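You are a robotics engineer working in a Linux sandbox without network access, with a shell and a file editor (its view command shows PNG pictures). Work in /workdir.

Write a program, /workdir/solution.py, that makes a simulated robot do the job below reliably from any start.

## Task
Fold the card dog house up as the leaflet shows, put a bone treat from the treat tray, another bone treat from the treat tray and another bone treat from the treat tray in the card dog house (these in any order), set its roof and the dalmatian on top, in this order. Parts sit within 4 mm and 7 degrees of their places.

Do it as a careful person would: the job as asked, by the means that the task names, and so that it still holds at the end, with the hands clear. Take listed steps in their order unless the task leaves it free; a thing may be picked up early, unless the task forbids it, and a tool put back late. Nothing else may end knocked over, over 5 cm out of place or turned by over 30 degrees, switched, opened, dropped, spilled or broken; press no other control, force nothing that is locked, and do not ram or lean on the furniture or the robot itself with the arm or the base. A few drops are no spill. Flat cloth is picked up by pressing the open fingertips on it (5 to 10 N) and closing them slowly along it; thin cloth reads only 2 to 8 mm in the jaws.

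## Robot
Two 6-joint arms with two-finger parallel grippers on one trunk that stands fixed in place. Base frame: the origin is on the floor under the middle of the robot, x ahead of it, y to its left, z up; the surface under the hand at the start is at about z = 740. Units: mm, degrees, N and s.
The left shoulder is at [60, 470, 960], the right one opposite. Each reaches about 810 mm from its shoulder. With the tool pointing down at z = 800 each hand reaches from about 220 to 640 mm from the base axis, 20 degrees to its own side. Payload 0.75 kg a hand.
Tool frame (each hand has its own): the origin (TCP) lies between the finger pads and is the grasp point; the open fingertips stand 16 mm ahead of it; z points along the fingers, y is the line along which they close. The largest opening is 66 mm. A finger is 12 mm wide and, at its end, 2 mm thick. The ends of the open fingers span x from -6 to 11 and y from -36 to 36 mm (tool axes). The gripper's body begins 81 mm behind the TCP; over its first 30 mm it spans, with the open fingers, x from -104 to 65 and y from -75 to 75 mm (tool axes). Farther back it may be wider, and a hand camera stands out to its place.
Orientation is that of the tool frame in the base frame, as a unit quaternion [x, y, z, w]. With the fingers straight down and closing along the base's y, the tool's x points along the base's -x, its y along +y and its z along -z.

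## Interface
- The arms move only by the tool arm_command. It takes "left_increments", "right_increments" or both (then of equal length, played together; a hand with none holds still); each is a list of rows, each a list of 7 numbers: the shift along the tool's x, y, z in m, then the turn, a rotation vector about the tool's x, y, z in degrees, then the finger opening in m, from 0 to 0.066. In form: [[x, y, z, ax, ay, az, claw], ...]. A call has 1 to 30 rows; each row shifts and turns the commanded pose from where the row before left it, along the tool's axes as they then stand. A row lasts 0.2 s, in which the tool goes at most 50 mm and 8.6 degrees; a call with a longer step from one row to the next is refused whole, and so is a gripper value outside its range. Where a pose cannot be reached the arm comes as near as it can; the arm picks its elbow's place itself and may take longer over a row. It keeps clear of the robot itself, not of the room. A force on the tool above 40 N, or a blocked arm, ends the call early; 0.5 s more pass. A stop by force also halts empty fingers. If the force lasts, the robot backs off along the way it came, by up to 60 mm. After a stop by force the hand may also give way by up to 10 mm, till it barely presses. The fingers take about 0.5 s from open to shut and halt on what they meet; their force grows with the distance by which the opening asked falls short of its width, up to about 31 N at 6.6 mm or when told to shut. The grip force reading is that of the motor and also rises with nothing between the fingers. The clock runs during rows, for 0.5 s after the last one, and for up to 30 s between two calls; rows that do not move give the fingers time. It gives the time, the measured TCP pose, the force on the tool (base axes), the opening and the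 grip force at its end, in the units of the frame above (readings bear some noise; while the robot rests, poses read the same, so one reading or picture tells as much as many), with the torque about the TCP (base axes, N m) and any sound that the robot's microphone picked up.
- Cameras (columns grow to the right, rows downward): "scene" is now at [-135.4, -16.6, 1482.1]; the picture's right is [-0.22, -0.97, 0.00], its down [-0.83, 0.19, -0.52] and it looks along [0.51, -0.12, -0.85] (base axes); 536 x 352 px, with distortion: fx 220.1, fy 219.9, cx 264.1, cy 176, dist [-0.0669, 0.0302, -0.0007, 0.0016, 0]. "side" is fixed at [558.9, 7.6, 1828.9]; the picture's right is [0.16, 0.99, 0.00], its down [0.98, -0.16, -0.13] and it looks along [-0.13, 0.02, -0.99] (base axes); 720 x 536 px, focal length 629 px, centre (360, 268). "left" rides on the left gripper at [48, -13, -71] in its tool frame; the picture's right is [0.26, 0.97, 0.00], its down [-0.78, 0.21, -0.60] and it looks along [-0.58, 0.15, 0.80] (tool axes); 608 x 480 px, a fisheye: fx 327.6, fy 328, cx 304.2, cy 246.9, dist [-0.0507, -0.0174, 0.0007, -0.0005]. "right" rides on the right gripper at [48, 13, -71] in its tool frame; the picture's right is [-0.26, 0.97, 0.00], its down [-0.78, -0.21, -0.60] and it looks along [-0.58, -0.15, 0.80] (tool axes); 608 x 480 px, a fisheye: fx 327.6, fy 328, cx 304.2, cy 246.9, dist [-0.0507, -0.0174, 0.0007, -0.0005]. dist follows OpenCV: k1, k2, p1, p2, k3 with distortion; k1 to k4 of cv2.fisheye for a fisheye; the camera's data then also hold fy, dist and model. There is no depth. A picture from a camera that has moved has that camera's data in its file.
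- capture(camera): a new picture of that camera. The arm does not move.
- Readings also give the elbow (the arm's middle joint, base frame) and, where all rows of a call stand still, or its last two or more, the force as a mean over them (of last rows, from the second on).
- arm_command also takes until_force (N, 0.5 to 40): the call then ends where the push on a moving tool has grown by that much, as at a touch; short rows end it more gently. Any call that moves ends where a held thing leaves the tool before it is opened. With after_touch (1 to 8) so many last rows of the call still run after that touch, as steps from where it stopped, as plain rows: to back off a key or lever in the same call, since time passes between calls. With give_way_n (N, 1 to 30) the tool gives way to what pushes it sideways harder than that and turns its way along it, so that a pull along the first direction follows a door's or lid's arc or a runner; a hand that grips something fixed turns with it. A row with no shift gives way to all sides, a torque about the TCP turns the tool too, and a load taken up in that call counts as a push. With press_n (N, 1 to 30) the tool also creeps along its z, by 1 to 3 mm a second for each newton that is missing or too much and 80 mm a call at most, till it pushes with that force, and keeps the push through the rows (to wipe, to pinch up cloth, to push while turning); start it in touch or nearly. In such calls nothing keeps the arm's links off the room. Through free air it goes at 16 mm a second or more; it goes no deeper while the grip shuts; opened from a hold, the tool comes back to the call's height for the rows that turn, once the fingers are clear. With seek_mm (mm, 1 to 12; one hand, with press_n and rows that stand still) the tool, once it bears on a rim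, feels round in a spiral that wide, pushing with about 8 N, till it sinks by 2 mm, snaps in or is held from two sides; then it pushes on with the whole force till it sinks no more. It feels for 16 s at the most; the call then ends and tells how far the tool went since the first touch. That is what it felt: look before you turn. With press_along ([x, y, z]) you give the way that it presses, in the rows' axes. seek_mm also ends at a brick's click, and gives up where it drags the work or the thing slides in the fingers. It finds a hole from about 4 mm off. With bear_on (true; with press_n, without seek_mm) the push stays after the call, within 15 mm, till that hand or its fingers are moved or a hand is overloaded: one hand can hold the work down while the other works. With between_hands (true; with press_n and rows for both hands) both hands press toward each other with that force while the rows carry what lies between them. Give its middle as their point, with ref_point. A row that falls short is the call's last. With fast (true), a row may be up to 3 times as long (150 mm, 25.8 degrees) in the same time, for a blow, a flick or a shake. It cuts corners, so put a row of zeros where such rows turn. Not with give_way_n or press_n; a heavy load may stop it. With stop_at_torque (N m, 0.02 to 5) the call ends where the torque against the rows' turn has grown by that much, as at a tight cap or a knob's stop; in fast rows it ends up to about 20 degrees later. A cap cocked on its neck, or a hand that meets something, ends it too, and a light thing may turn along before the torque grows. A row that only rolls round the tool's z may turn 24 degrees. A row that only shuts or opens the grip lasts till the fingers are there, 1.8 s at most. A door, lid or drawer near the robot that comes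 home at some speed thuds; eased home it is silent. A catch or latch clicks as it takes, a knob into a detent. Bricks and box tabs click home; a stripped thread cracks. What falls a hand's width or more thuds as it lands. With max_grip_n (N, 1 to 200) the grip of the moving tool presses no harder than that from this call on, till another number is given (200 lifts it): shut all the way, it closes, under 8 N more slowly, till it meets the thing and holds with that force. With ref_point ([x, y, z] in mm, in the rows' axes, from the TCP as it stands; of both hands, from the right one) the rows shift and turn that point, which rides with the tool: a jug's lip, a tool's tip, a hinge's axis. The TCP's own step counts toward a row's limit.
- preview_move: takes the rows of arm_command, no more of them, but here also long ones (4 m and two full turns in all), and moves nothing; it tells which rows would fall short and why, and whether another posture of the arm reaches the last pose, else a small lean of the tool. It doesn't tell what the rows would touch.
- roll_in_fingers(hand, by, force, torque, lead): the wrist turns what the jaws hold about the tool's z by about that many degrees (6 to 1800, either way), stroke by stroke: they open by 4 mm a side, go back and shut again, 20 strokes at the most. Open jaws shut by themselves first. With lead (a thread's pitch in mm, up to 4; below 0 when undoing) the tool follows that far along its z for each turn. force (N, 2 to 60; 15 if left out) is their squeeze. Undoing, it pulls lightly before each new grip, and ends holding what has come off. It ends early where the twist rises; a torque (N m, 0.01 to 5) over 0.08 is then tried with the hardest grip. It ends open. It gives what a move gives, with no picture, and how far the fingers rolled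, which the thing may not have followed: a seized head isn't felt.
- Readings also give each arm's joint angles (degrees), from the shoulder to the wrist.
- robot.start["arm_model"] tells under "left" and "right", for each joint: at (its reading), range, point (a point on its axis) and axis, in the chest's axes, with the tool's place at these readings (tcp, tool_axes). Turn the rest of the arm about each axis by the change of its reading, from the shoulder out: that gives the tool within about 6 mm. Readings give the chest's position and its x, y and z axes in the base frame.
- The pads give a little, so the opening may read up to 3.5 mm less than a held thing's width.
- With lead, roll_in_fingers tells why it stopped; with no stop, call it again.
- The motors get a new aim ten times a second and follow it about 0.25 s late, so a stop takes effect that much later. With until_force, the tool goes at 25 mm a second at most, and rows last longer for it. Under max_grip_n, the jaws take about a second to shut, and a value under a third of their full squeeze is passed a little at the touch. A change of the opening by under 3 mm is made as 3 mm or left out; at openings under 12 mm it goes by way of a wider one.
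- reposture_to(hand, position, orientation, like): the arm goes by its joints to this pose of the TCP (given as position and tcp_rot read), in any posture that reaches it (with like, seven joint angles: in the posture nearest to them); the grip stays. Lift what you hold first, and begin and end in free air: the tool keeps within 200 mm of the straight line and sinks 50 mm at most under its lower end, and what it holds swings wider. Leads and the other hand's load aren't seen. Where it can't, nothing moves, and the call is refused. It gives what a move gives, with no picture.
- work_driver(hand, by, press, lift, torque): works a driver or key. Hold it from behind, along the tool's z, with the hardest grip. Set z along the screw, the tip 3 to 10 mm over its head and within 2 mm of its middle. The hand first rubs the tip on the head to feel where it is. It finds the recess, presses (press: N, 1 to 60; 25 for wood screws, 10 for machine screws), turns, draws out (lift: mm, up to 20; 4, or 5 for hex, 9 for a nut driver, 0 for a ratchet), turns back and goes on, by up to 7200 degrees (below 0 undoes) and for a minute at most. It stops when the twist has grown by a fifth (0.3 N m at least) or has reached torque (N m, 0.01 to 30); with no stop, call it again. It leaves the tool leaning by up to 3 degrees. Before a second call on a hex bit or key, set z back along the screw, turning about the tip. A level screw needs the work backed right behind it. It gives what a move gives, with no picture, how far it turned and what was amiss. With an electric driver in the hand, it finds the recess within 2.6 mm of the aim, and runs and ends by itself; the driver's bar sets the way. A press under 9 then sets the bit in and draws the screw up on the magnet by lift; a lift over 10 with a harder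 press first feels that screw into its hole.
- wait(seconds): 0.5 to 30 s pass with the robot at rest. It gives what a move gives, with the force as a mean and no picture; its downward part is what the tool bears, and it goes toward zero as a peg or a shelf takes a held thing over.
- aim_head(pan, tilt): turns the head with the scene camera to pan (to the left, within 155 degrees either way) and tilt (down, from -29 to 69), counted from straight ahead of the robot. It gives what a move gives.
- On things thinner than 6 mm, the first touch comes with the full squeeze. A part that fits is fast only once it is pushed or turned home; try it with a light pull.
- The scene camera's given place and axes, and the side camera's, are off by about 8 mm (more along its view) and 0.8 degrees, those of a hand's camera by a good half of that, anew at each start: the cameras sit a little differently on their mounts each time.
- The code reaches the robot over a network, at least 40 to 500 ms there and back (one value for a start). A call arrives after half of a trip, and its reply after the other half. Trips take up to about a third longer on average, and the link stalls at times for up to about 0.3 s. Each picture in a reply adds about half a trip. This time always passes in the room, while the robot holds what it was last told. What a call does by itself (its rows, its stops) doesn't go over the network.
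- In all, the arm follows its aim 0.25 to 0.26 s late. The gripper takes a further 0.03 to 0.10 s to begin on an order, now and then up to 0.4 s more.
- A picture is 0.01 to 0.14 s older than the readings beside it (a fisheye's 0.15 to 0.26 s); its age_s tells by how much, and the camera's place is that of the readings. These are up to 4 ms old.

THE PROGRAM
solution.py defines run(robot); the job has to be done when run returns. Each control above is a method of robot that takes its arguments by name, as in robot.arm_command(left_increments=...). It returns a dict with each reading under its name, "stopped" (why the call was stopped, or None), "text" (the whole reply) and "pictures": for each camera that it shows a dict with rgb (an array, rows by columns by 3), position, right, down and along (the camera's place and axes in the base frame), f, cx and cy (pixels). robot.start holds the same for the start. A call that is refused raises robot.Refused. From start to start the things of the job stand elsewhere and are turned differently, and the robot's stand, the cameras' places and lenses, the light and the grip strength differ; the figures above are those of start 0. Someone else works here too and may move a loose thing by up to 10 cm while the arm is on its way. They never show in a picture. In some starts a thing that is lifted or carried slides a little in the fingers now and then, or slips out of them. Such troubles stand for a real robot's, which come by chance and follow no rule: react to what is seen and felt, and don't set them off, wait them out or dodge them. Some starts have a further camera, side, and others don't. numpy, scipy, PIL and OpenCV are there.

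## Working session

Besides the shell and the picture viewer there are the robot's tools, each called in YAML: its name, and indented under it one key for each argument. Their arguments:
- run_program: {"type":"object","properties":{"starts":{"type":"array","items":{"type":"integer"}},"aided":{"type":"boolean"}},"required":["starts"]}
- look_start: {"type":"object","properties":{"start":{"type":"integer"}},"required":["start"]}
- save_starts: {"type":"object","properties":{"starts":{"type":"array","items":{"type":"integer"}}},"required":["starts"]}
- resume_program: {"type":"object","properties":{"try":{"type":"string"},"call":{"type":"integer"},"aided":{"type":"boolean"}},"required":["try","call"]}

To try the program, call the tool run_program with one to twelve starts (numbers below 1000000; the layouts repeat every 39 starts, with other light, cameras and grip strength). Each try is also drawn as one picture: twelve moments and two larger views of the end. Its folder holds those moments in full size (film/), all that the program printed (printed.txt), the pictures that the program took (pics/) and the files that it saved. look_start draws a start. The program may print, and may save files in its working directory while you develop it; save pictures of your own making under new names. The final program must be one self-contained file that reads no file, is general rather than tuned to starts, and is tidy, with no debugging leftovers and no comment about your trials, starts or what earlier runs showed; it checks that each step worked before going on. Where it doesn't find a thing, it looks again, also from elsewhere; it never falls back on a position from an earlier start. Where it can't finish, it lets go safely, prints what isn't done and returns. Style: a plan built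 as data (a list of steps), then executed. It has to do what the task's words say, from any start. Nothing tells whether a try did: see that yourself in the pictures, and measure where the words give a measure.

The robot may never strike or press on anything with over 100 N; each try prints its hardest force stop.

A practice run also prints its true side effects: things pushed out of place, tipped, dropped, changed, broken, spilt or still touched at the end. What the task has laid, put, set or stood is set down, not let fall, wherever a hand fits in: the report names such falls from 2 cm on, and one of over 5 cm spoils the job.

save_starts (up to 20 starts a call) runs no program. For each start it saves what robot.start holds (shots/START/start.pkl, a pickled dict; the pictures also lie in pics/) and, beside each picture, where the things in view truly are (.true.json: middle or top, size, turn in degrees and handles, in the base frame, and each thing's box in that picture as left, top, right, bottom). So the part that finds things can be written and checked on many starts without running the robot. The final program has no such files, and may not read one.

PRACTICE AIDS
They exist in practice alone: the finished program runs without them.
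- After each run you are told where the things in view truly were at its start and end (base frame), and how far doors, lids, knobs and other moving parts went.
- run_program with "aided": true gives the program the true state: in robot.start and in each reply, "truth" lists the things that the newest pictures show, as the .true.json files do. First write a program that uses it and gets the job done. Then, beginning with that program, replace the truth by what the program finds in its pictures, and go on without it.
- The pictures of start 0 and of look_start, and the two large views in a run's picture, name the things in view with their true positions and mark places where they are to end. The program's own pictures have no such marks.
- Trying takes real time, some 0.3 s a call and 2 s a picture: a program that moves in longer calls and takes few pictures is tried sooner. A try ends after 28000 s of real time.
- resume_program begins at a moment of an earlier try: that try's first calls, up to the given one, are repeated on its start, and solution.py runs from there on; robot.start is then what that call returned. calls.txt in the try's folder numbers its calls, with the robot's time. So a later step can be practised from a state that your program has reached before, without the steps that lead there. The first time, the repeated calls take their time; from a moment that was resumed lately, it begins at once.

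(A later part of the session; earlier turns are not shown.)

run_program:
  starts: [52,60,64,65,66,67,68,69]
  aided: true

```text
start 52: the program ran to its end; ended at 1032 s after 636 calls; force stops 0; side effects: none; picture: runs/045_start52/film.png
truly, at the start (base frame, mm): card dog house middle [290.0, -76.0, 741.0], turned 150.0 degrees; bone treat middle [460.0, 207.0, 753.0], turned -143.0 degrees; card dog house inside top [288.0, -79.0, 742.0], turned 150.0 degrees; bone treat middle [433.0, 263.0, 753.0], turned -150.0 degrees; bone treat middle [406.0, 319.0, 753.0], turned -157.0 degrees; red dog house roof middle [403.0, -289.0, 793.0], turned 56.0 degrees; stamped dalmatian middle [278.0, -328.0, 804.0], turned -106.0 degrees; card dog house left inner wall middle [422.0, -154.0, 741.0], turned to 0.0 degrees (shut 90.0, open 0.0); card dog house left back ear middle [330.0, -192.0, 741.0], turned to 0.0 degrees (shut 90.0, open 0.0); card dog house left wall top middle [398.0, -139.0, 741.0], turned to 0.0 degrees (shut 90.0, open 0.0); card dog house left outer wall middle [374.0, -125.0, 741.0], turned to -0.0 degrees (shut 90.0, open 0.0); roof holder middle [353.0, -349.0, 754.0], turned -106.0 degrees; card dog house left front ear middle [411.0, -54.0, 741.0], turned to -0.0 degrees (shut 90.0, open 0.0); card dog house back gable middle [241.0, -160.0, 741.0], turned to 0.0 degrees (shut 90.0, open 0.0); card dog house front gable middle [340.0, 8.0, 741.0], turned to -0.0 degrees (shut 90.0, open 0.0); card dog house right front ear middle [251.0, 40.0, 741.0], turned to 0.0 degrees (shut 90.0, open 0.0)
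truly, at the end (base frame, mm): card dog house middle [368.0, -33.0, 741.0], turned -180.0 degrees; bone treat middle [368.0, -28.0, 750.0], turned -87.0 degrees; card dog house inside top [368.0, -37.0, 742.0], turned -180.0 degrees; bone treat middle [337.0, -33.0, 750.0], turned -90.0 degrees; bone treat middle [404.0, -30.0, 750.0], turned -86.0 degrees; red dog house roof middle [368.0, -34.0, 825.0], turned 0.0 degrees; stamped dalmatian middle [368.0, -34.0, 897.0], turned -180.0 degrees; roof holder middle [353.0, -349.0, 754.0], turned -106.0 degrees; treat tray middle [425.0, 283.0, 746.0], turned -154.0 degrees; card dog house back gable middle [369.0, -89.0, 783.0], turned to 89.4 degrees (shut 90.0, open 0.0); card dog house right back ear middle [300.0, -65.0, 766.0], turned to 89.5 degrees (shut 90.0, open 0.0); card dog house right wall top middle [299.0, -33.0, 793.0], turned to 89.4 degrees (shut 90.0, open 0.0); card dog house right outer wall middle [297.0, -33.0, 767.0], turned to 89.5 degrees (shut 90.0, open 0.0); card dog house right inner wall middle [302.0, -33.0, 768.0], turned to 90.3 degrees (shut 90.0, open 0.0)
truly, parts that move: card dog house left inner wall turns from 90 (shut) to 0 (open) degrees: 0 at the start, 0 to 96.8 on the way, 89.6 at the end; card dog house left back ear turns from 90 (shut) to 0 (open) degrees: 0 at the start, -27.5 to 151 on the way, 89.5 at the end; card dog house left wall top turns from 90 (shut) to 0 (open) degrees: 0 at the start, 0 to 101 on the way, 89.6 at the end; card dog house left outer wall turns from 90 (shut) to 0 (open) degrees: -0 at the start, -0.1 to 90.5 on the way, 89.5 at the end; card dog house left front ear turns from 90 (shut) to 0 (open) degrees: -0 at the start, -27 to 142.1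 on the way, 89.5 at the end; card dog house back gable turns from 90 (shut) to 0 (open) degrees: 0 at the start, 0 to 152.7 on the way, 89.4 at the end; card dog house front gable turns from 90 (shut) to 0 (open) degrees: -0 at the start, -0 to 152 on the way, 89.5 at the end; card dog house right front ear turns from 90 (shut) to 0 (open) degrees: 0 at the start, -27 to 150.9 on the way, 89.5 at the end
All steps are done.

start 60: the program ran to its end; ended at 932 s after 536 calls; force stops 1, the hardest at 43 N; side effects: none; picture: runs/045_start60/film.png
truly, at the start (base frame, mm): card dog house middle [449.0, -22.0, 741.0], turned -26.0 degrees; bone treat middle [561.0, 237.0, 753.0], turned -157.0 degrees; card dog house inside top [451.0, -18.0, 742.0], turned -26.0 degrees; bone treat middle [540.0, 295.0, 753.0], turned -164.0 degrees; bone treat middle [581.0, 178.0, 753.0], turned -150.0 degrees; red dog house roof middle [543.0, -301.0, 792.0], turned -98.0 degrees; stamped dalmatian middle [453.0, -387.0, 804.0], turned -88.0 degrees; card dog house left back ear middle [401.0, 92.0, 741.0], turned to 0.0 degrees (shut 90.0, open 0.0); card dog house left inner wall middle [312.0, 46.0, 741.0], turned to -0.0 degrees (shut 90.0, open 0.0); card dog house left wall top middle [337.0, 34.0, 741.0], turned to -0.0 degrees (shut 90.0, open 0.0); card dog house left outer wall middle [362.0, 21.0, 741.0], turned to 0.0 degrees (shut 90.0, open 0.0); card dog house left front ear middle [331.0, -53.0, 741.0], turned to -0.0 degrees (shut 90.0, open 0.0); card dog house front gable middle [406.0, -109.0, 741.0], turned to -0.0 degrees (shut 90.0, open 0.0); card dog house back gable middle [492.0, 66.0, 741.0], turned to -0.0 degrees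 (shut 90.0, open 0.0); card dog house right front ear middle [497.0, -135.0, 741.0], turned to 0.0 degrees (shut 90.0, open 0.0); card dog house right outer wall middle [536.0, -64.0, 741.0], turned to 0.0 degrees (shut 90.0, open 0.0)
truly, at the end (base frame, mm): card dog house middle [418.0, -17.0, 741.0], turned -91.0 degrees; bone treat middle [561.0, 237.0, 753.0], turned -157.0 degrees; card dog house inside top [422.0, -17.0, 742.0], turned -91.0 degrees; bone treat middle [540.0, 295.0, 753.0], turned -164.0 degrees; bone treat middle [581.0, 178.0, 753.0], turned -150.0 degrees; red dog house roof middle [543.0, -301.0, 792.0], turned -98.0 degrees; stamped dalmatian middle [453.0, -387.0, 804.0], turned -88.0 degrees; card dog house left inner wall middle [419.0, 107.0, 787.0], turned to 1.2 degrees (shut 90.0, open 0.0); card dog house front gable middle [361.0, -16.0, 783.0], turned to 89.2 degrees (shut 90.0, open 0.0); card dog house left front ear middle [387.0, 55.0, 766.0], turned to 83.0 degrees (shut 90.0, open 0.0); card dog house left back ear middle [451.0, 52.0, 766.0], turned to 87.9 degrees (shut 90.0, open 0.0); card dog house right front ear middle [385.0, -85.0, 766.0], turned to 90.3 degrees (shut 90.0, open 0.0); card dog house left wall top middle [419.0, 104.0, 759.0], turned to 64.4 degrees (shut 90.0, open 0.0); card dog house back gable middle [476.0, -17.0, 783.0], turned to 87.5 degrees (shut 90.0, open 0.0); card dog house left outer wall middle [419.0, 79.0, 749.0], turned to 17.6 degrees (shut 90.0, open 0.0); card dog house right back ear middle [450.0, -88.0, 766.0], turned to 84.2 degrees (shut 90.0, open 0.0)
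truly, parts that move: card dog house left back ear turns from 90 (shut) to 0 (open) degrees: 0 at the start, -25.5 to 151.4 on the way, 87.9 at the end; card dog house left inner wall turns from 90 (shut) to 0 (open) degrees: -0 at the start, -0 to 16.1 on the way, 1.2 at the end; card dog house left wall top turns from 90 (shut) to 0 (open) degrees: -0 at the start, -0 to 121.1 on the way, 64.4 at the end; card dog house left outer wall turns from 90 (shut) to 0 (open) degrees: 0 at the start, -0.7 to 54.8 on the way, 17.6 at the end; card dog house left front ear turns from 90 (shut) to 0 (open) degrees: -0 at the start, -23.9 to 142.9 on the way, 83 at the end; card dog house front gable turns from 90 (shut) to 0 (open) degrees: -0 at the start, -0 to 151 on the way, 89.2 at the end; card dog house back gable turns from 90 (shut) to 0 (open) degrees: -0 at the start, -0 to 151.5 on the way, 87.5 at the end; card dog house right front ear turns from 90 (shut) to 0 (open) degrees: 0 at the start, -23.9 to 152.5 on the way, 90.3 at the end
Trying to raise one wall and lock it over its ears: stopped in row 21 (left hand): the force on the tool passed its limit at 43 N (the readings are from after the stop); the commanded pose is now the measured one
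Trying to raise one wall and lock it over its ears: the wall's tabs didn't click
Trying to raise one wall and lock it over its ears: the house is not where it was
Trying to raise one wall and lock it over its ears: the house is not where it was
Trying to raise one wall and lock it over its ears: the wall's tabs didn't click
Not done: raise one wall and lock it over its ears; raise the other wall and lock it over its ears; set the house between the hands and find its door; put the first treat in; put the second treat in; put the third treat in; set the roof on; set the dalmatian on top

start 64: the program ran to its end; ended at 1282 s after 593 calls; force stops 0; side effects: none; picture: runs/045_start64/film.png
truly, at the start (base frame, mm): card dog house middle [439.0, 36.0, 741.0], turned 62.0 degrees; bone treat middle [514.0, 325.0, 753.0], turned 48.0 degrees; card dog house inside top [435.0, 38.0, 742.0], turned 62.0 degrees; bone treat middle [557.0, 281.0, 753.0], turned 41.0 degrees; bone treat middle [470.0, 369.0, 753.0], turned 55.0 degrees; red dog house roof middle [511.0, -438.0, 792.0], turned 123.0 degrees; stamped dalmatian middle [392.0, -390.0, 804.0], turned -80.0 degrees; card dog house right back ear middle [411.0, 155.0, 741.0], turned to 0.0 degrees (shut 90.0, open 0.0); card dog house left inner wall middle [368.0, -100.0, 741.0], turned to -0.0 degrees (shut 90.0, open 0.0); card dog house left wall top middle [381.0, -75.0, 741.0], turned to -0.0 degrees (shut 90.0, open 0.0); card dog house back gable middle [352.0, 81.0, 741.0], turned to -0.0 degrees (shut 90.0, open 0.0); card dog house left outer wall middle [394.0, -50.0, 741.0], turned to 0.0 degrees (shut 90.0, open 0.0); card dog house left back ear middle [325.0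, -9.0, 741.0], turned to 0.0 degrees (shut 90.0, open 0.0); card dog house right outer wall middle [484.0, 122.0, 741.0], turned to 0.0 degrees (shut 90.0, open 0.0); card dog house right wall top middle [497.0, 147.0, 741.0], turned to -0.0 degrees (shut 90.0, open 0.0); card dog house right inner wall middle [510.0, 172.0, 741.0], turned to -0.0 degrees (shut 90.0, open 0.0)
truly, at the end (base frame, mm): card dog house middle [449.0, 50.0, 741.0], turned -89.0 degrees; bone treat middle [514.0, 325.0, 753.0], turned 48.0 degrees; card dog house inside top [453.0, 50.0, 742.0], turned -89.0 degrees; bone treat middle [557.0, 281.0, 753.0], turned 41.0 degrees; bone treat middle [470.0, 369.0, 753.0], turned 55.0 degrees; red dog house roof middle [511.0, -438.0, 792.0], turned 123.0 degrees; stamped dalmatian middle [392.0, -390.0, 804.0], turned -80.0 degrees; card dog house front gable middle [392.0, 49.0, 783.0], turned to 89.6 degrees (shut 90.0, open 0.0); card dog house left front ear middle [415.0, 122.0, 766.0], turned to 80.0 degrees (shut 90.0, open 0.0); card dog house right front ear middle [418.0, -19.0, 766.0], turned to 90.1 degrees (shut 90.0, open 0.0); card dog house left back ear middle [480.0, 120.0, 767.0], turned to 87.0 degrees (shut 90.0, open 0.0); card dog house left inner wall middle [446.0, 191.0, 772.0], turned to 5.7 degrees (shut 90.0, open 0.0); card dog house back gable middle [507.0, 51.0, 783.0], turned to 87.1 degrees (shut 90.0, open 0.0); card dog house left outer wall middle [447.0, 146.0, 745.0], turned to 9.1 degrees (shut 90.0, open 0.0); card dog house left wall top middle [446.0, 174.0, 751.0], turned to 35.9 degrees (shut 90.0, open 0.0); card dog house right back ear middle [483.0, -21.0, 767.0], turned to 82.2 degrees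 (shut 90.0, open 0.0)
truly, parts that move: card dog house right back ear turns from 90 (shut) to 0 (open) degrees: 0 at the start, -25.8 to 139.3 on the way, 82.2 at the end; card dog house left inner wall turns from 90 (shut) to 0 (open) degrees: -0 at the start, -0.1 to 19.3 on the way, 5.7 at the end; card dog house left wall top turns from 90 (shut) to 0 (open) degrees: -0 at the start, -0 to 67.1 on the way, 35.9 at the end; card dog house back gable turns from 90 (shut) to 0 (open) degrees: -0 at the start, -0 to 151.6 on the way, 87.1 at the end; card dog house left outer wall turns from 90 (shut) to 0 (open) degrees: 0 at the start, -0.5 to 26.6 on the way, 9.1 at the end; card dog house left back ear turns from 90 (shut) to 0 (open) degrees: 0 at the start, -25.8 to 154.2 on the way, 87 at the end; card dog house right outer wall turns from 90 (shut) to 0 (open) degrees: 0 at the start, -0.1 to 3.2 on the way, 0.7 at the end; card dog house right wall top turns from 90 (shut) to 0 (open) degrees: -0 at the start, -0 to 1.9 on the way, 0.7 at the end
Trying to raise one wall and lock it over its ears: the wall's tabs didn't click
Trying to raise one wall and lock it over its ears: the wall's tabs didn't click
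Trying to raise one wall and lock it over its ears: the wall's tabs didn't click
Trying to raise one wall and lock it over its ears: the wall's tabs didn't click
Trying to raise one wall and lock it over its ears: the wall's tabs didn't click
Not done: raise one wall and lock it over its ears; raise the other wall and lock it over its ears; set the house between the hands and find its door; put the first treat in; put the second treat in; put the third treat in; set the roof on; set the dalmatian on top

start 65: the program ran to its end; ended at 268 s after 156 calls; force stops 0; side effects: none; picture: runs/045_start65/film.png
truly, at the start (base frame, mm): card dog house middle [487.0, -17.0, 741.0], turned -82.0 degrees; bone treat middle [327.0, 280.0, 753.0], turned -179.0 degrees; card dog house inside top [491.0, -16.0, 742.0], turned -82.0 degrees; bone treat middle [324.0, 218.0, 753.0], turned -172.0 degrees; bone treat middle [329.0, 342.0, 753.0], turned 174.0 degrees; red dog house roof middle [481.0, -359.0, 792.0], turned 172.0 degrees; stamped dalmatian middle [318.0, -358.0, 804.0], turned -109.0 degrees; card dog house front gable middle [391.0, -31.0, 741.0], turned to -0.0 degrees (shut 90.0, open 0.0); card dog house right front ear middle [421.0, -120.0, 741.0], turned to 0.0 degrees (shut 90.0, open 0.0); card dog house left front ear middle [395.0, 64.0, 741.0], turned to -0.0 degrees (shut 90.0, open 0.0); treat tray middle [327.0, 280.0, 746.0], turned -179.0 degrees; card dog house left inner wall middle [466.0, 135.0, 741.0], turned to -0.0 degrees (shut 90.0, open 0.0); card dog house left wall top middle [470.0, 107.0, 741.0], turned to -0.0 degrees (shut 90.0, open 0.0); card dog house right outer wall middle [501.0, -113.0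, 741.0], turned to 0.0 degrees (shut 90.0, open 0.0); card dog house left outer wall middle [474.0, 79.0, 741.0], turned to 0.0 degrees (shut 90.0, open 0.0); card dog house right wall top middle [505.0, -141.0, 741.0], turned to -0.0 degrees (shut 90.0, open 0.0)
truly, at the end (base frame, mm): card dog house middle [447.0, 35.0, 741.0], turned 92.0 degrees; bone treat middle [331.0, 322.0, 753.0], turned -164.0 degrees; card dog house inside top [443.0, 35.0, 742.0], turned 92.0 degrees; bone treat middle [345.0, 261.0, 753.0], turned -157.0 degrees; bone treat middle [318.0, 383.0, 753.0], turned -171.0 degrees; red dog house roof middle [481.0, -359.0, 792.0], turned 172.0 degrees; stamped dalmatian middle [318.0, -358.0, 804.0], turned -109.0 degrees; treat tray middle [331.0, 322.0, 746.0], turned -163.0 degrees; roof holder middle [392.0, -382.0, 754.0], turned -109.0 degrees; card dog house right inner wall middle [441.0, 188.0, 742.0], turned to 0.0 degrees (shut 90.0, open 0.0); card dog house right back ear middle [363.0, 125.0, 742.0], turned to 1.3 degrees (shut 90.0, open 0.0); card dog house right wall top middle [442.0, 161.0, 741.0], turned to 0.8 degrees (shut 90.0, open 0.0); card dog house right outer wall middle [443.0, 132.0, 741.0], turned to 0.3 degrees (shut 90.0, open 0.0); card dog house right front ear middle [506.0, 130.0, 765.0], turned to -10.6 degrees (shut 90.0, open 0.0); card dog house left inner wall middle [454.0, -118.0, 741.0], turned to -0.0 degrees (shut 90.0, open 0.0)
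truly, parts that move: card dog house front gable turns from 90 (shut) to 0 (open) degrees: -0 at the start, -0 to 150.9 on the way, 83.9 at the end; card dog house right front ear turns from 90 (shut) to 0 (open) degrees: 0 at the start, -23.6 to 0.8 on the way, -10.6 at the end; card dog house left front ear turns from 90 (shut) to 0 (open) degrees: -0 at the start, -23.6 to -0 on the way, -10.6 at the end; card dog house left inner wall turns from 90 (shut) to 0 (open) degrees: -0 at the start, -0 to -0 on the way, -0 at the end; card dog house left wall top turns from 90 (shut) to 0 (open) degrees: -0 at the start, -0 to 0.1 on the way, 0 at the end; card dog house right outer wall turns from 90 (shut) to 0 (open) degrees: 0 at the start, -0.1 to 3.3 on the way, 0.3 at the end; card dog house left outer wall turns from 90 (shut) to 0 (open) degrees: 0 at the start, 0 to 0.5 on the way, 0.3 at the end; card dog house right wall top turns from 90 (shut) to 0 (open) degrees: -0 at the start, -0 to 1.8 on the way, 0.8 at the end
Trying to raise the second gable: the house is out of reach
Trying to raise the second gable: the house is out of reach
Trying to raise the second gable: the house is out of reach
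Trying to raise the second gable: the house is out of reach
Trying to raise the second gable: the house is out of reach
Not done: raise the second gable; fold the ears of one side in; fold the ears of the other side in; raise one wall and lock it over its ears; raise the other wall and lock it over its ears; set the house between the hands and find its door; put the first treat in; put the second treat in; put the third treat in; set the roof on; set the dalmatian on top

start 66: the program ran to its end; ended at 1028 s after 624 calls; force stops 0; side effects: none; picture: runs/045_start66/film.png
truly, at the start (base frame, mm): card dog house middle [452.0, 44.0, 741.0], turned -109.0 degrees; bone treat middle [331.0, 300.0, 753.0], turned 166.0 degrees; card dog house inside top [455.0, 43.0, 742.0], turned -109.0 degrees; bone treat middle [382.0, 413.0, 753.0], turned 152.0 degrees; bone treat middle [357.0, 357.0, 753.0], turned 159.0 degrees; red dog house roof middle [450.0, -313.0, 796.0], turned -24.0 degrees; stamped dalmatian middle [311.0, -345.0, 804.0], turned -69.0 degrees; treat tray middle [357.0, 357.0, 746.0], turned 159.0 degrees; card dog house right front ear middle [345.0, -17.0, 741.0], turned to 0.0 degrees (shut 90.0, open 0.0); card dog house right wall top middle [410.0, -74.0, 741.0], turned to -0.0 degrees (shut 90.0, open 0.0); card dog house right inner wall middle [401.0, -101.0, 741.0], turned to -0.0 degrees (shut 90.0, open 0.0); card dog house right outer wall middle [419.0, -48.0, 741.0], turned to 0.0 degrees (shut 90.0, open 0.0); card dog house left front ear middle [407.0, 158.0, 741.0], turned to -0.0 degrees (shut 90.0, open 0.0); card dog house left inner wall middle [503.0, 188.0, 741.0], turned to -0.0 degrees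 (shut 90.0, open 0.0); card dog house left wall top middle [493.0, 162.0, 741.0], turned to -0.0 degrees (shut 90.0, open 0.0); card dog house front gable middle [359.0, 76.0, 741.0], turned to -0.0 degrees (shut 90.0, open 0.0)
truly, at the end (base frame, mm): card dog house middle [374.0, -18.0, 741.0], turned 0.0 degrees; bone treat middle [374.0, -17.0, 750.0], turned -87.0 degrees; card dog house inside top [374.0, -14.0, 742.0], turned 0.0 degrees; bone treat middle [345.0, -13.0, 750.0], turned -91.0 degrees; bone treat middle [410.0, -13.0, 750.0], turned -89.0 degrees; red dog house roof middle [374.0, -17.0, 825.0], turned 0.0 degrees; stamped dalmatian middle [374.0, -17.0, 897.0], turned 0.0 degrees; treat tray middle [357.0, 357.0, 746.0], turned 159.0 degrees; roof holder middle [383.0, -317.0, 754.0], turned -69.0 degrees; card dog house front gable middle [374.0, -75.0, 783.0], turned to 89.2 degrees (shut 90.0, open 0.0); card dog house left front ear middle [305.0, -51.0, 766.0], turned to 89.5 degrees (shut 90.0, open 0.0); card dog house left wall top middle [305.0, -19.0, 793.0], turned to 89.0 degrees (shut 90.0, open 0.0); card dog house back gable middle [373.0, 38.0, 783.0], turned to 89.2 degrees (shut 90.0, open 0.0)
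truly, parts that move: card dog house right front ear turns from 90 (shut) to 0 (open) degrees: 0 at the start, -25.6 to 151.9 on the way, 89.5 at the end; card dog house right wall top turns from 90 (shut) to 0 (open) degrees: -0 at the start, -0 to 101.9 on the way, 89 at the end; card dog house right inner wall turns from 90 (shut) to 0 (open) degrees: -0 at the start, -0 to 97.2 on the way, 90.5 at the end; card dog house right outer wall turns from 90 (shut) to 0 (open) degrees: 0 at the start, -0.1 to 90.5 on the way, 89.5 at the end; card dog house left front ear turns from 90 (shut) to 0 (open) degrees: -0 at the start, -25.6 to 143.1 on the way, 89.5 at the end; card dog house left inner wall turns from 90 (shut) to 0 (open) degrees: -0 at the start, -0.1 to 99.9 on the way, 90.9 at the end; card dog house left wall top turns from 90 (shut) to 0 (open) degrees: -0 at the start, -0 to 100.3 on the way, 89 at the end; card dog house front gable turns from 90 (shut) to 0 (open) degrees: -0 at the start, -0 to 151.5 on the way, 89.2 at the end
Trying to put the third treat in: no treat is to be seen
All steps are done.

start 67: the program ran to its end; ended at 1227 s after 623 calls; force stops 0; side effects: none; picture: runs/045_start67/film.png
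truly, at the start (base frame, mm): card dog house middle [330.0, 157.0, 741.0], turned -85.0 degrees; bone treat middle [389.0, 459.0, 753.0], turned 165.0 degrees; card dog house inside top [334.0, 158.0, 742.0], turned -85.0 degrees; bone treat middle [409.0, 518.0, 753.0], turned 158.0 degrees; bone treat middle [369.0, 401.0, 753.0], turned 172.0 degrees; red dog house roof middle [429.0, -165.0, 792.0], turned -78.0 degrees; stamped dalmatian middle [286.0, -251.0, 804.0], turned -66.0 degrees; treat tray middle [389.0, 459.0, 746.0], turned 165.0 degrees; card dog house right inner wall middle [342.0, 5.0, 741.0], turned to -0.0 degrees (shut 90.0, open 0.0); card dog house right wall top middle [340.0, 32.0, 741.0], turned to -0.0 degrees (shut 90.0, open 0.0); card dog house right front ear middle [257.0, 58.0, 741.0], turned to 0.0 degrees (shut 90.0, open 0.0); card dog house right outer wall middle [338.0, 61.0, 741.0], turned to 0.0 degrees (shut 90.0, open 0.0); card dog house left inner wall middle [317.0, 310.0, 741.0], turned to -0.0 degrees (shut 90.0, open 0.0); card dog house right back ear middle [418.0, 71.0, 741.0], turned to 0.0 degrees (shut 90.0, open 0.0); card dog house front gable middle [232.0, 149.0, 741.0], turned to -0.0 degrees (shut 90.0, open 0.0); card dog house left wall top middle [319.0, 282.0, 741.0], turned to -0.0 degrees (shut 90.0, open 0.0)
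truly, at the end (base frame, mm): card dog house middle [326.0, 17.0, 741.0], turned 1.0 degrees; bone treat middle [323.0, 18.0, 750.0], turned -85.0 degrees; card dog house inside top [326.0, 21.0, 742.0], turned 1.0 degrees; bone treat middle [294.0, 16.0, 750.0], turned -89.0 degrees; bone treat middle [358.0, 19.0, 750.0], turned -89.0 degrees; red dog house roof middle [326.0, 18.0, 825.0], turned 1.0 degrees; stamped dalmatian middle [326.0, 18.0, 897.0], turned 2.0 degrees; treat tray middle [389.0, 459.0, 746.0], turned 165.0 degrees; roof holder middle [356.0, -220.0, 754.0], turned -66.0 degrees; card dog house back gable middle [325.0, 73.0, 783.0], turned to 90.3 degrees (shut 90.0, open 0.0); card dog house left back ear middle [256.0, 47.0, 765.0], turned to 89.5 degrees (shut 90.0, open 0.0); card dog house front gable middle [327.0, -39.0, 783.0], turned to 89.4 degrees (shut 90.0, open 0.0); card dog house left wall top middle [257.0, 16.0, 793.0], turned to 89.2 degrees (shut 90.0, open 0.0); card dog house right back ear middle [394.0, 50.0, 765.0], turned to 89.5 degrees (shut 90.0, open 0.0)
truly, parts that move: card dog house right inner wall turns from 90 (shut) to 0 (open) degrees: -0 at the start, -0 to 95.7 on the way, 89.8 at the end; card dog house right wall top turns from 90 (shut) to 0 (open) degrees: -0 at the start, -0 to 100.5 on the way, 89.4 at the end; card dog house right front ear turns from 90 (shut) to 0 (open) degrees: 0 at the start, -28.4 to 149.5 on the way, 89.5 at the end; card dog house right outer wall turns from 90 (shut) to 0 (open) degrees: 0 at the start, -0.1 to 90.5 on the way, 89.5 at the end; card dog house left inner wall turns from 90 (shut) to 0 (open) degrees: -0 at the start, -0.1 to 97.2 on the way, 90.2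 at the end; card dog house right back ear turns from 90 (shut) to 0 (open) degrees: 0 at the start, -27.5 to 144 on the way, 89.5 at the end; card dog house front gable turns from 90 (shut) to 0 (open) degrees: -0 at the start, -0 to 153.4 on the way, 89.4 at the end; card dog house left wall top turns from 90 (shut) to 0 (open) degrees: -0 at the start, -0 to 100.6 on the way, 89.2 at the end
All steps are done.

start 68: the program ran to its end; ended at 1062 s after 580 calls; force stops 0; side effects: none; picture: runs/045_start68/film.png
truly, at the start (base frame, mm): card dog house middle [373.0, 45.0, 741.0], turned -87.0 degrees; bone treat middle [374.0, 382.0, 753.0], turned 35.0 degrees; card dog house inside top [377.0, 45.0, 742.0], turned -87.0 degrees; bone treat middle [406.0, 329.0, 753.0], turned 28.0 degrees; bone treat middle [342.0, 435.0, 753.0], turned 42.0 degrees; red dog house roof middle [401.0, -271.0, 792.0], turned -178.0 degrees; stamped dalmatian middle [281.0, -331.0, 804.0], turned -96.0 degrees; treat tray middle [374.0, 382.0, 746.0], turned 35.0 degrees; card dog house left inner wall middle [366.0, 197.0, 741.0], turned to -0.0 degrees (shut 90.0, open 0.0); card dog house right front ear middle [297.0, -52.0, 741.0], turned to 0.0 degrees (shut 90.0, open 0.0); card dog house left wall top middle [367.0, 170.0, 741.0], turned to -0.0 degrees (shut 90.0, open 0.0); card dog house left back ear middle [449.0, 141.0, 741.0], turned to 0.0 degrees (shut 90.0, open 0.0); card dog house right outer wall middle [378.0, -52.0, 741.0], turned to 0.0 degrees (shut 90.0, open 0.0); card dog house right wall top middle [379.0, -81.0, 741.0], turned to -0.0 degrees (shut 90.0, open 0.0); card dog house front gable middle [276.0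, 40.0, 741.0], turned to -0.0 degrees (shut 90.0, open 0.0); card dog house right inner wall middle [381.0, -108.0, 741.0], turned to -0.0 degrees (shut 90.0, open 0.0)
truly, at the end (base frame, mm): card dog house middle [355.0, 0.0, 741.0], turned -1.0 degrees; bone treat middle [356.0, 3.0, 750.0], turned 90.0 degrees; card dog house inside top [355.0, 4.0, 742.0], turned -1.0 degrees; bone treat middle [324.0, 1.0, 750.0], turned 91.0 degrees; bone treat middle [390.0, 0.0, 750.0], turned 91.0 degrees; red dog house roof middle [355.0, 1.0, 825.0], turned 179.0 degrees; stamped dalmatian middle [355.0, 1.0, 897.0], turned 0.0 degrees; roof holder middle [359.0, -339.0, 754.0], turned -96.0 degrees; treat tray middle [374.0, 382.0, 746.0], turned 35.0 degrees; card dog house front gable middle [354.0, -56.0, 783.0], turned to 89.1 degrees (shut 90.0, open 0.0); card dog house back gable middle [356.0, 57.0, 783.0], turned to 89.2 degrees (shut 90.0, open 0.0); card dog house left back ear middle [287.0, 33.0, 766.0], turned to 89.5 degrees (shut 90.0, open 0.0); card dog house left front ear middle [286.0, -31.0, 766.0], turned to 89.5 degrees (shut 90.0, open 0.0)
truly, parts that move: card dog house left inner wall turns from 90 (shut) to 0 (open) degrees: -0 at the start, -0 to 98.6 on the way, 90.8 at the end; card dog house right front ear turns from 90 (shut) to 0 (open) degrees: 0 at the start, -27.6 to 153.6 on the way, 89.5 at the end; card dog house left wall top turns from 90 (shut) to 0 (open) degrees: -0 at the start, -0 to 100.7 on the way, 88.9 at the end; card dog house left back ear turns from 90 (shut) to 0 (open) degrees: 0 at the start, -27.6 to 150.8 on the way, 89.5 at the end; card dog house right outer wall turns from 90 (shut) to 0 (open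) degrees: 0 at the start, -0.1 to 90.5 on the way, 89.5 at the end; card dog house right wall top turns from 90 (shut) to 0 (open) degrees: -0 at the start, -0 to 100.3 on the way, 90.1 at the end; card dog house front gable turns from 90 (shut) to 0 (open) degrees: -0 at the start, -0 to 152.2 on the way, 89.1 at the end; card dog house right inner wall turns from 90 (shut) to 0 (open) degrees: -0 at the start, -0 to 98.4 on the way, 89.4 at the end
All steps are done.

start 69: the program ran to its end; ended at 1229 s after 595 calls; force stops 0; side effects: none; picture: runs/045_start69/film.png
truly, at the start (base frame, mm): card dog house middle [395.0, -55.0, 741.0], turned 28.0 degrees; bone treat middle [463.0, 232.0, 753.0], turned -134.0 degrees; card dog house inside top [394.0, -51.0, 742.0], turned 28.0 degrees; bone treat middle [421.0, 278.0, 753.0], turned -141.0 degrees; bone treat middle [505.0, 186.0, 753.0], turned -127.0 degrees; red dog house roof middle [457.0, -481.0, 792.0], turned 96.0 degrees; stamped dalmatian middle [295.0, -465.0, 804.0], turned -71.0 degrees; card dog house left front ear middle [351.0, -169.0, 741.0], turned to -0.0 degrees (shut 90.0, open 0.0); card dog house front gable middle [441.0, -141.0, 741.0], turned to -0.0 degrees (shut 90.0, open 0.0); card dog house back gable middle [350.0, 32.0, 741.0], turned to -0.0 degrees (shut 90.0, open 0.0); card dog house left outer wall middle [310.0, -100.0, 741.0], turned to 0.0 degrees (shut 90.0, open 0.0); card dog house left wall top middle [285.0, -114.0, 741.0], turned to -0.0 degrees (shut 90.0, open 0.0); card dog house left inner wall middle [260.0, -127.0, 741.0], turned to -0.0 degrees (shut 90.0, open 0.0); card dog house right back ear middle [440.0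, 60.0, 741.0], turned to 0.0 degrees (shut 90.0, open 0.0); card dog house right front ear middle [515.0, -82.0, 741.0], turned to 0.0 degrees (shut 90.0, open 0.0); card dog house left back ear middle [276.0, -27.0, 741.0], turned to 0.0 degrees (shut 90.0, open 0.0)
truly, at the end (base frame, mm): card dog house middle [368.0, -22.0, 741.0], turned 179.0 degrees; bone treat middle [369.0, -19.0, 750.0], turned 90.0 degrees; card dog house inside top [368.0, -26.0, 742.0], turned 179.0 degrees; bone treat middle [338.0, -21.0, 750.0], turned -90.0 degrees; bone treat middle [402.0, -21.0, 750.0], turned 90.0 degrees; red dog house roof middle [368.0, -21.0, 825.0], turned 179.0 degrees; stamped dalmatian middle [368.0, -21.0, 897.0], turned 178.0 degrees; roof holder middle [368.0, -439.0, 754.0], turned -71.0 degrees; treat tray middle [463.0, 232.0, 746.0], turned -134.0 degrees; card dog house back gable middle [367.0, -79.0, 783.0], turned to 88.7 degrees (shut 90.0, open 0.0); card dog house right back ear middle [299.0, -53.0, 766.0], turned to 89.5 degrees (shut 90.0, open 0.0); card dog house right wall top middle [299.0, -21.0, 793.0], turned to 89.0 degrees (shut 90.0, open 0.0); card dog house right outer wall middle [297.0, -21.0, 767.0], turned to 89.5 degrees (shut 90.0, open 0.0); card dog house right inner wall middle [302.0, -21.0, 768.0], turned to 90.9 degrees (shut 90.0, open 0.0)
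truly, parts that move: card dog house left front ear turns from 90 (shut) to 0 (open) degrees: -0 at the start, -18.1 to 142.1 on the way, 89.5 at the end; card dog house front gable turns from 90 (shut) to 0 (open) degrees: -0 at the start, -0 to 148.9 on the way, 88.8 at the end; card dog house back gable turns from 90 (shut) to 0 (open) degrees: -0 at the start, -0 to 150.7 on the way, 88.7 at the end; card dog house left outer wall turns from 90 (shut) to 0 (open) degrees: 0 at the start, -0.3 to 90.5 on the way, 89.5 at the end; card dog house left wall top turns from 90 (shut) to 0 (open) degrees: -0 at the start, -0 to 103.5 on the way, 90.5 at the end; card dog house left inner wall turns from 90 (shut) to 0 (open) degrees: -0 at the start, -0 to 94.5 on the way, 88.7 at the end; card dog house right back ear turns from 90 (shut) to 0 (open) degrees: 0 at the start, -23.3 to 140 on the way, 89.5 at the end; card dog house right front ear turns from 90 (shut) to 0 (open) degrees: 0 at the start, -18.1 to 148.5 on the way, 89.5 at the end
All steps are done.
```

```bash
cd /workdir; F='s/corr \[ *[-0-9.]+ +[-0-9.]+ +/corr /; s/push.*//'; for s in 60 64; do echo == $s; awk '/^MARK s5/,0' runs/045_start$s/trace.txt | sed -E "$F" | cut -c1-170 | head -32; done; echo == 65; sed -E "$F" runs/045_start65/trace.txt | cut -c1-150 | head -32; grep -h "bear l" runs/045_start*/trace.txt | sed -E 's/.*corr \[ *[-0-9.]+ +[-0-9.]+ +([-0-9.]+) *\].*/\1/' | tr '\n' ' '
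```

```text
== 60
MARK s5 279
 #282 survey [427.3 -18.1 -89.5] q0.98 room 190 edge 290 err [ 2.3 -3.1  0.5] e++ 84/84
  #292 pinch r 0.9
  #304 bear l corr 0.4] F [-5.  4.  8.] 
  #322 bear l corr 0.6] F [-4.  3.  6.] 
   #329 stopped stopped in row 21 (left hand): the force on the tool passed its limit at 43 N (the readings are from after the stop); the commanded pose is now the measur
>> Trying to raise one wall and lock it over its ears: stopped in row 21 (left hand): the force on the tool passed its limit at 43 N (the readings are from after the stop
 #336 survey [432.2 -29.1 -90.2] q0.98 room 195 edge 290 err [ 3.2 -6.1 -1.2] e++ 83/84 t- 95/65 i- 92/1
 #337 survey [431.7 -29.2 -89.9] q0.98 room 195 edge 290 err [ 2.7 -6.2 -0.9] e++ 83/84 t- 94/65 i- 92/1
  way ('right', -1, -1, 0) [431.7 -29.2 -89.9] [416. -24. -90.]
  #342 pinch r 0.9
 #348 survey [420.7 -29.  -90.4] q0.99 room 199 edge 287 err [ 1.7 -4.   0.6] e++ 82/84 t- 93/65 i- 92/1
  #351 measure ('outer', -1) 2.5 [42. 90. 90.] err [ 1.7 -4.   0.6] g+ 87/88 e-- 84/85 e-+ 86/90 e++ 82/84 o- 42/31 t- 90/65 i- 90/1
  #351 measure ('outer', -1) 3.5 [36. 30. 30.] err [-0.1 -1.5  0.1] e-- 84/85 e-+ 86/90 e++ 82/84 o- 36/31 t- 30/65 i- 30/1
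 #354 survey [419.9 -27.9 -90.1] q0.99 room 201 edge 287 err [ 0.9 -2.9  0.9] e++ 82/84 t- 30/65 i- 30/1
  #365 pinch r 0.9
  #379 bear l corr 0.3] F [-8.  7.  9.] 
  #393 look l q0.68 err [ 0.7 -0.7 -1.5] g- 87/88 e-- 90/85 e-+ 90/86 e++ 82/84 i- 90/1
  #396 look l q0.66 err [ 1.2 -1.5 -0.8] g- 87/88 e-- 91/85 e-+ 90/86 e++ 82/84 o- 92/15 t- 92/64 i- 92/1
>> Trying to raise one wall and lock it over its ears: the wall's tabs didn't click
 #409 survey [416.6 -25.6 -89.7] q0.94 room 202 edge 286 err [ 0.6 -1.6  1.3] e++ 81/84 t- 15/64 i- 16/1
 #410 survey [416.7 -24.  -89.7] q0.97 room 201 edge 290 err [ 0.7 -0.   1.3] e++ 81/84 t- 20/64 i- 21/1
  #413 measure ('outer', -1) 7.2 [30. 25. 25.] err [ 0.7 -0.   1.3] g- 87/89 g+ 87/88 e-- 91/80 e-+ 90/86 e++ 81/84 o- 30/15 t- 25/64 i- 25/1
  #413 measure ('outer', -1) 7.7 [12. 35. 35.] err [ 0.7 -1.6  0.4] g- 87/89 g+ 87/88 e-- 91/80 e-+ 90/86 e++ 81/84 o- 12/15 t- 35/64 i- 35/1
 #416 survey [418.1 -27.1 -90.4] q0.98 room 200 edge 290 err [ 2.1 -3.1  0.6] e++ 81/84 t- 34/64 i- 34/1
  #427 pinch r 0.9
  #431 look l q0.74 err [-3.   2.4 -2.3] g+ 87/88 e-- 91/81 e++ 81/84 i- 34/1
>> Trying to raise one wall and lock it over its ears: the house is not where it was
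 #442 survey [420.6 -24.7 -91.9] q0.97 room 198 edge 286 err [ 5.6 -3.7 -1.9] e++ 81/84 t- 43/64 i- 37/1
 #443 survey [419.6 -25.1 -91.6] q0.97 room 199 edge 286 err [ 4.6 -4.1 -1.6] e++ 80/84 t- 43/64 i- 34/1
  #446 measure ('outer', -1) 7.4 [ 0. 40. 40.] err [ 4.6 -4.1 -1.6] e-- 91/81 e-+ 90/86 e++ 80/84 o- 0/15 t- 40/64 i- 40/1
  #446 measure ('outer', -1) 6.6 [12. 35. 35.] err [ 1.6 -1.3 -0.4] e-- 91/81 e-+ 90/86 e++ 80/84 o- 12/15 t- 35/64 i- 35/1
== 64
MARK s5 289
 #292 survey [451.6  44.1 -89.3] q0.98 room 198 edge 238 err [ 4.6 -2.9 -0.3] e-- 82/82
  #301 pinch r 0.8
  #314 bear l corr 0.9] F [-4.  4.  6.] 
  #329 bear l corr 0.7] F [-8.  6.  6.] 
  #343 look l q0.68 err [ 4.  -1.8  0.1] e-- 90/82 e-+ 90/84 e++ 91/82
  #346 look l q0.63 err [ 4.  -2.9 -0.2] e-- 90/82 e-+ 90/84 e++ 91/82 o- 90/5 t- 92/31 i- 92/5
>> Trying to raise one wall and lock it over its ears: the wall's tabs didn't click
 #360 survey [452.6  44.2 -89.3] q0.98 room 200 edge 238 err [ 4.6 -3.8 -0.3] e-- 90/82 e-+ 90/84 o- 7/5 t- 17/31 i- 18/5
 #361 survey [453.3  44.5 -89.7] q0.98 room 200 edge 238 err [ 5.3 -3.5 -0.7] e-- 90/82 e-+ 90/84 o- 3/5 t- 19/31 i- 20/5
  #364 measure ('outer', -1) 11.5 [12. 15. 15.] err [ 5.3 -3.5 -0.7] e-- 90/82 e-+ 90/84 e++ 91/82 o- 12/5 t- 15/31 i- 15/5
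  #364 measure ('outer', -1) 15.6 [12. 15. 15.] err [ 4.2 -2.8 -0.3] e-- 90/82 e-+ 90/84 e++ 90/82 o- 12/5 t- 15/31 i- 15/5
 #367 survey [451.9  44.5 -88.9] q0.98 room 201 edge 238 err [ 3.9 -3.5  0.1] e-- 90/82 e-+ 90/84 o- 10/5 t- 16/31 i- 16/5
  #379 pinch r 0.8
  #391 bear l corr -0.3] F [-4.  3.  7.] 
  #405 look l q0.68 err [ 2.4 -2.7 -0.5] g+ 87/88 e-- 90/82 e++ 89/82 i- 92/6
  #408 look l q0.65 err [ 2.4 -2.9 -0.3] g+ 87/88 e-- 90/82 e++ 89/82 o- 91/9 t- 92/33 i- 92/6
>> Trying to raise one wall and lock it over its ears: the wall's tabs didn't click
 #423 survey [450.7  47.1 -88.9] q0.97 room 202 edge 238 err [ 2.7 -3.9  0.1] e-- 90/79 o- 12/8 t- 17/32 i- 18/6
 #424 survey [451.   47.5 -89.1] q0.97 room 204 edge 238 err [ 3.  -3.5 -0.1] e-- 90/79 o- 10/8 t- 19/32 i- 20/6
  #427 measure ('outer', -1) 15.9 [18. 15. 15.] err [ 3.  -3.5 -0.1] g+ 87/88 e-- 90/79 e++ 89/82 o- 18/8 t- 15/32 i- 15/6
  #427 measure ('outer', -1) 16.1 [18. 15. 15.] err [ 3.1 -3.4 -0.2] g+ 87/88 e-- 90/79 e++ 89/82 o- 18/8 t- 15/32 i- 15/6
 #430 survey [450.4  47.3 -88.6] q0.97 room 207 edge 238 err [ 2.4 -3.7  0.4] e-- 90/79 o- 15/8 t- 16/32 i- 16/6
  #439 pinch r 0.8
  #450 bear l corr -0.4] F [-2.  2.  8.] 
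  #464 look l q0.68 err [ 2.6 -3.4 -0.7] g+ 87/87 e-- 90/81 e++ 88/82 i- 92/6
  #467 look l q0.65 err [ 2.5 -3.3 -0.6] g+ 87/87 e-- 90/81 e++ 88/82 o- 91/9 t- 92/35 i- 92/6
>> Trying to raise one wall and lock it over its ears: the wall's tabs didn't click
 #482 survey [451.8  47.2 -89. ] q0.98 room 206 edge 238 err [ 2.8 -3.8  0. ] e-- 90/80 o- 13/9 t- 18/35 i- 18/6
 #483 survey [452.3  47.5 -89.3] q0.98 room 206 edge 238 err [ 3.3 -3.5 -0.3] e-- 90/80 o- 10/9 t- 20/35 i- 21/6
  #486 measure ('outer', -1) 15.6 [12. 20. 20.] err [ 3.3 -3.5 -0.3] g+ 87/87 e-- 90/80 e++ 88/82 o- 12/9 t- 20/35 i- 20/6
  #486 measure ('outer', -1) 16.1 [12. 20. 20.] err [ 3.3 -2.8 -0.2] g+ 87/87 e-- 90/80 e++ 87/82 o- 12/9 t- 20/35 i- 20/6
== 65
MARK s0 0
 #8 survey [479.5 -11.9 -81.9] q0.98 room 181 edge 230 err [-7.5  5.1  0.1] 
STEP 0 find the flat house True calls 8 clock None real 8
MARK s1 8
 #9 survey [479.  -13.2  98.2] q0.98 room 179 edge 230 err [-8.   3.8  0.2] 
  way (130, 84, (20, 20)) [479.  -13.2  98.2] [456.  -8.  10.]
 #22 survey [453.  -12.   14.1] q0.98 room 209 edge 234 err [-3.   4.   0.1] 
  #32 bear r corr -1.] F [-1. -5. 21.] 
  #44 bear l corr -1.4] F [-4.  4.  3.] 
  #48 measure ('gable', 1) 10.7 [24.] err [-2.3  7.   1.5] g+ 24/19
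  #61 bear l corr -1.] F [-5.  5.  6.] 
  #72 measure ('gable', 1) 4.3 [94.5] err [-3.1  9.   1.9] g+ 94/90 e-+ 0/-11 e++ -0/-11 t- -0/2
  #72 measure ('gable', 1) 7.2 [90.] err [-3.7  2.8  0.6] e-+ 0/-11 e++ -0/-11 t- -0/2
STEP 1 raise the first gable True calls 74 clock 134.0 real 138
MARK s2 74
 #77 survey [455.7 -16.1  12.2] q0.97 room 208 edge 234 err [-1.3  3.9  0.2] 
  way ('left', 1, -1, 20) [455.7 -16.1  12.2] [448.  -16.  -65.9]
  #82 pinch l 0.7
 #88 survey [447.5 -16.6 -66.2] q0.97 room 213 edge 234 err [-2.5  4.4  0.8] 
>> Trying to raise the second gable: the house is out of reach
 #92 survey [448.  -16.6 -66. ] q0.97 room 125 edge 234 err [-2.   4.4  1. ] 
 #93 survey [447.9 -16.7 -66. ] q0.97 room 125 edge 234 err [-2.1  4.3  1. ] 
  way ('left', 1, -1, 20) [447.9 -16.7 -66. ] [480.   32.  -74.7]
  #98 pinch l 0.7
 #104 survey [473.7  26.1 -72.5] q0.97 room 195 edge 234 err [-1.3  4.1  0.5] 
  way ('left', 1, -1, 20) [473.7  26.1 -72.5] [464.   16.  -72.5]
  #109 pinch l 0.7
 #115 survey [468.5  17.6 -71.7] q0.97 room 195 edge 234 err [-1.5  3.6  0.3] 
>> Trying to raise the second gable: the house is out of reach
 #119 survey [468.9  17.6 -71.7] q0.97 room 120 edge 234 err [-1.1  3.6  0.3] 
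 #120 survey [468.8  17.6 -71.7] q0.97 room 122 edge 234 err [-1.2  3.6  0.3] 
  way ('left', 1, -1, 20) [468.8  17.6 -71.7] [480.   72.  -80.6]
-0.6 -0.9 -0.6 -0.6 0.8 2.8 -0.6 -1.1 -0.4 0.4 0.6 0.3 1.2 -0.9 -0.4 0.9 0.7 -0.3 -0.4 -0.2 -0.2 -1.4 -1. -1.3 -1.2 -0.7 0.4 2.2 -1.1 -0.9 -0.3 -0.5 0.8 2. -1.1 -0.3 0.8 4. -1. -1.1 -1. -0.2 1.1 2. 
```

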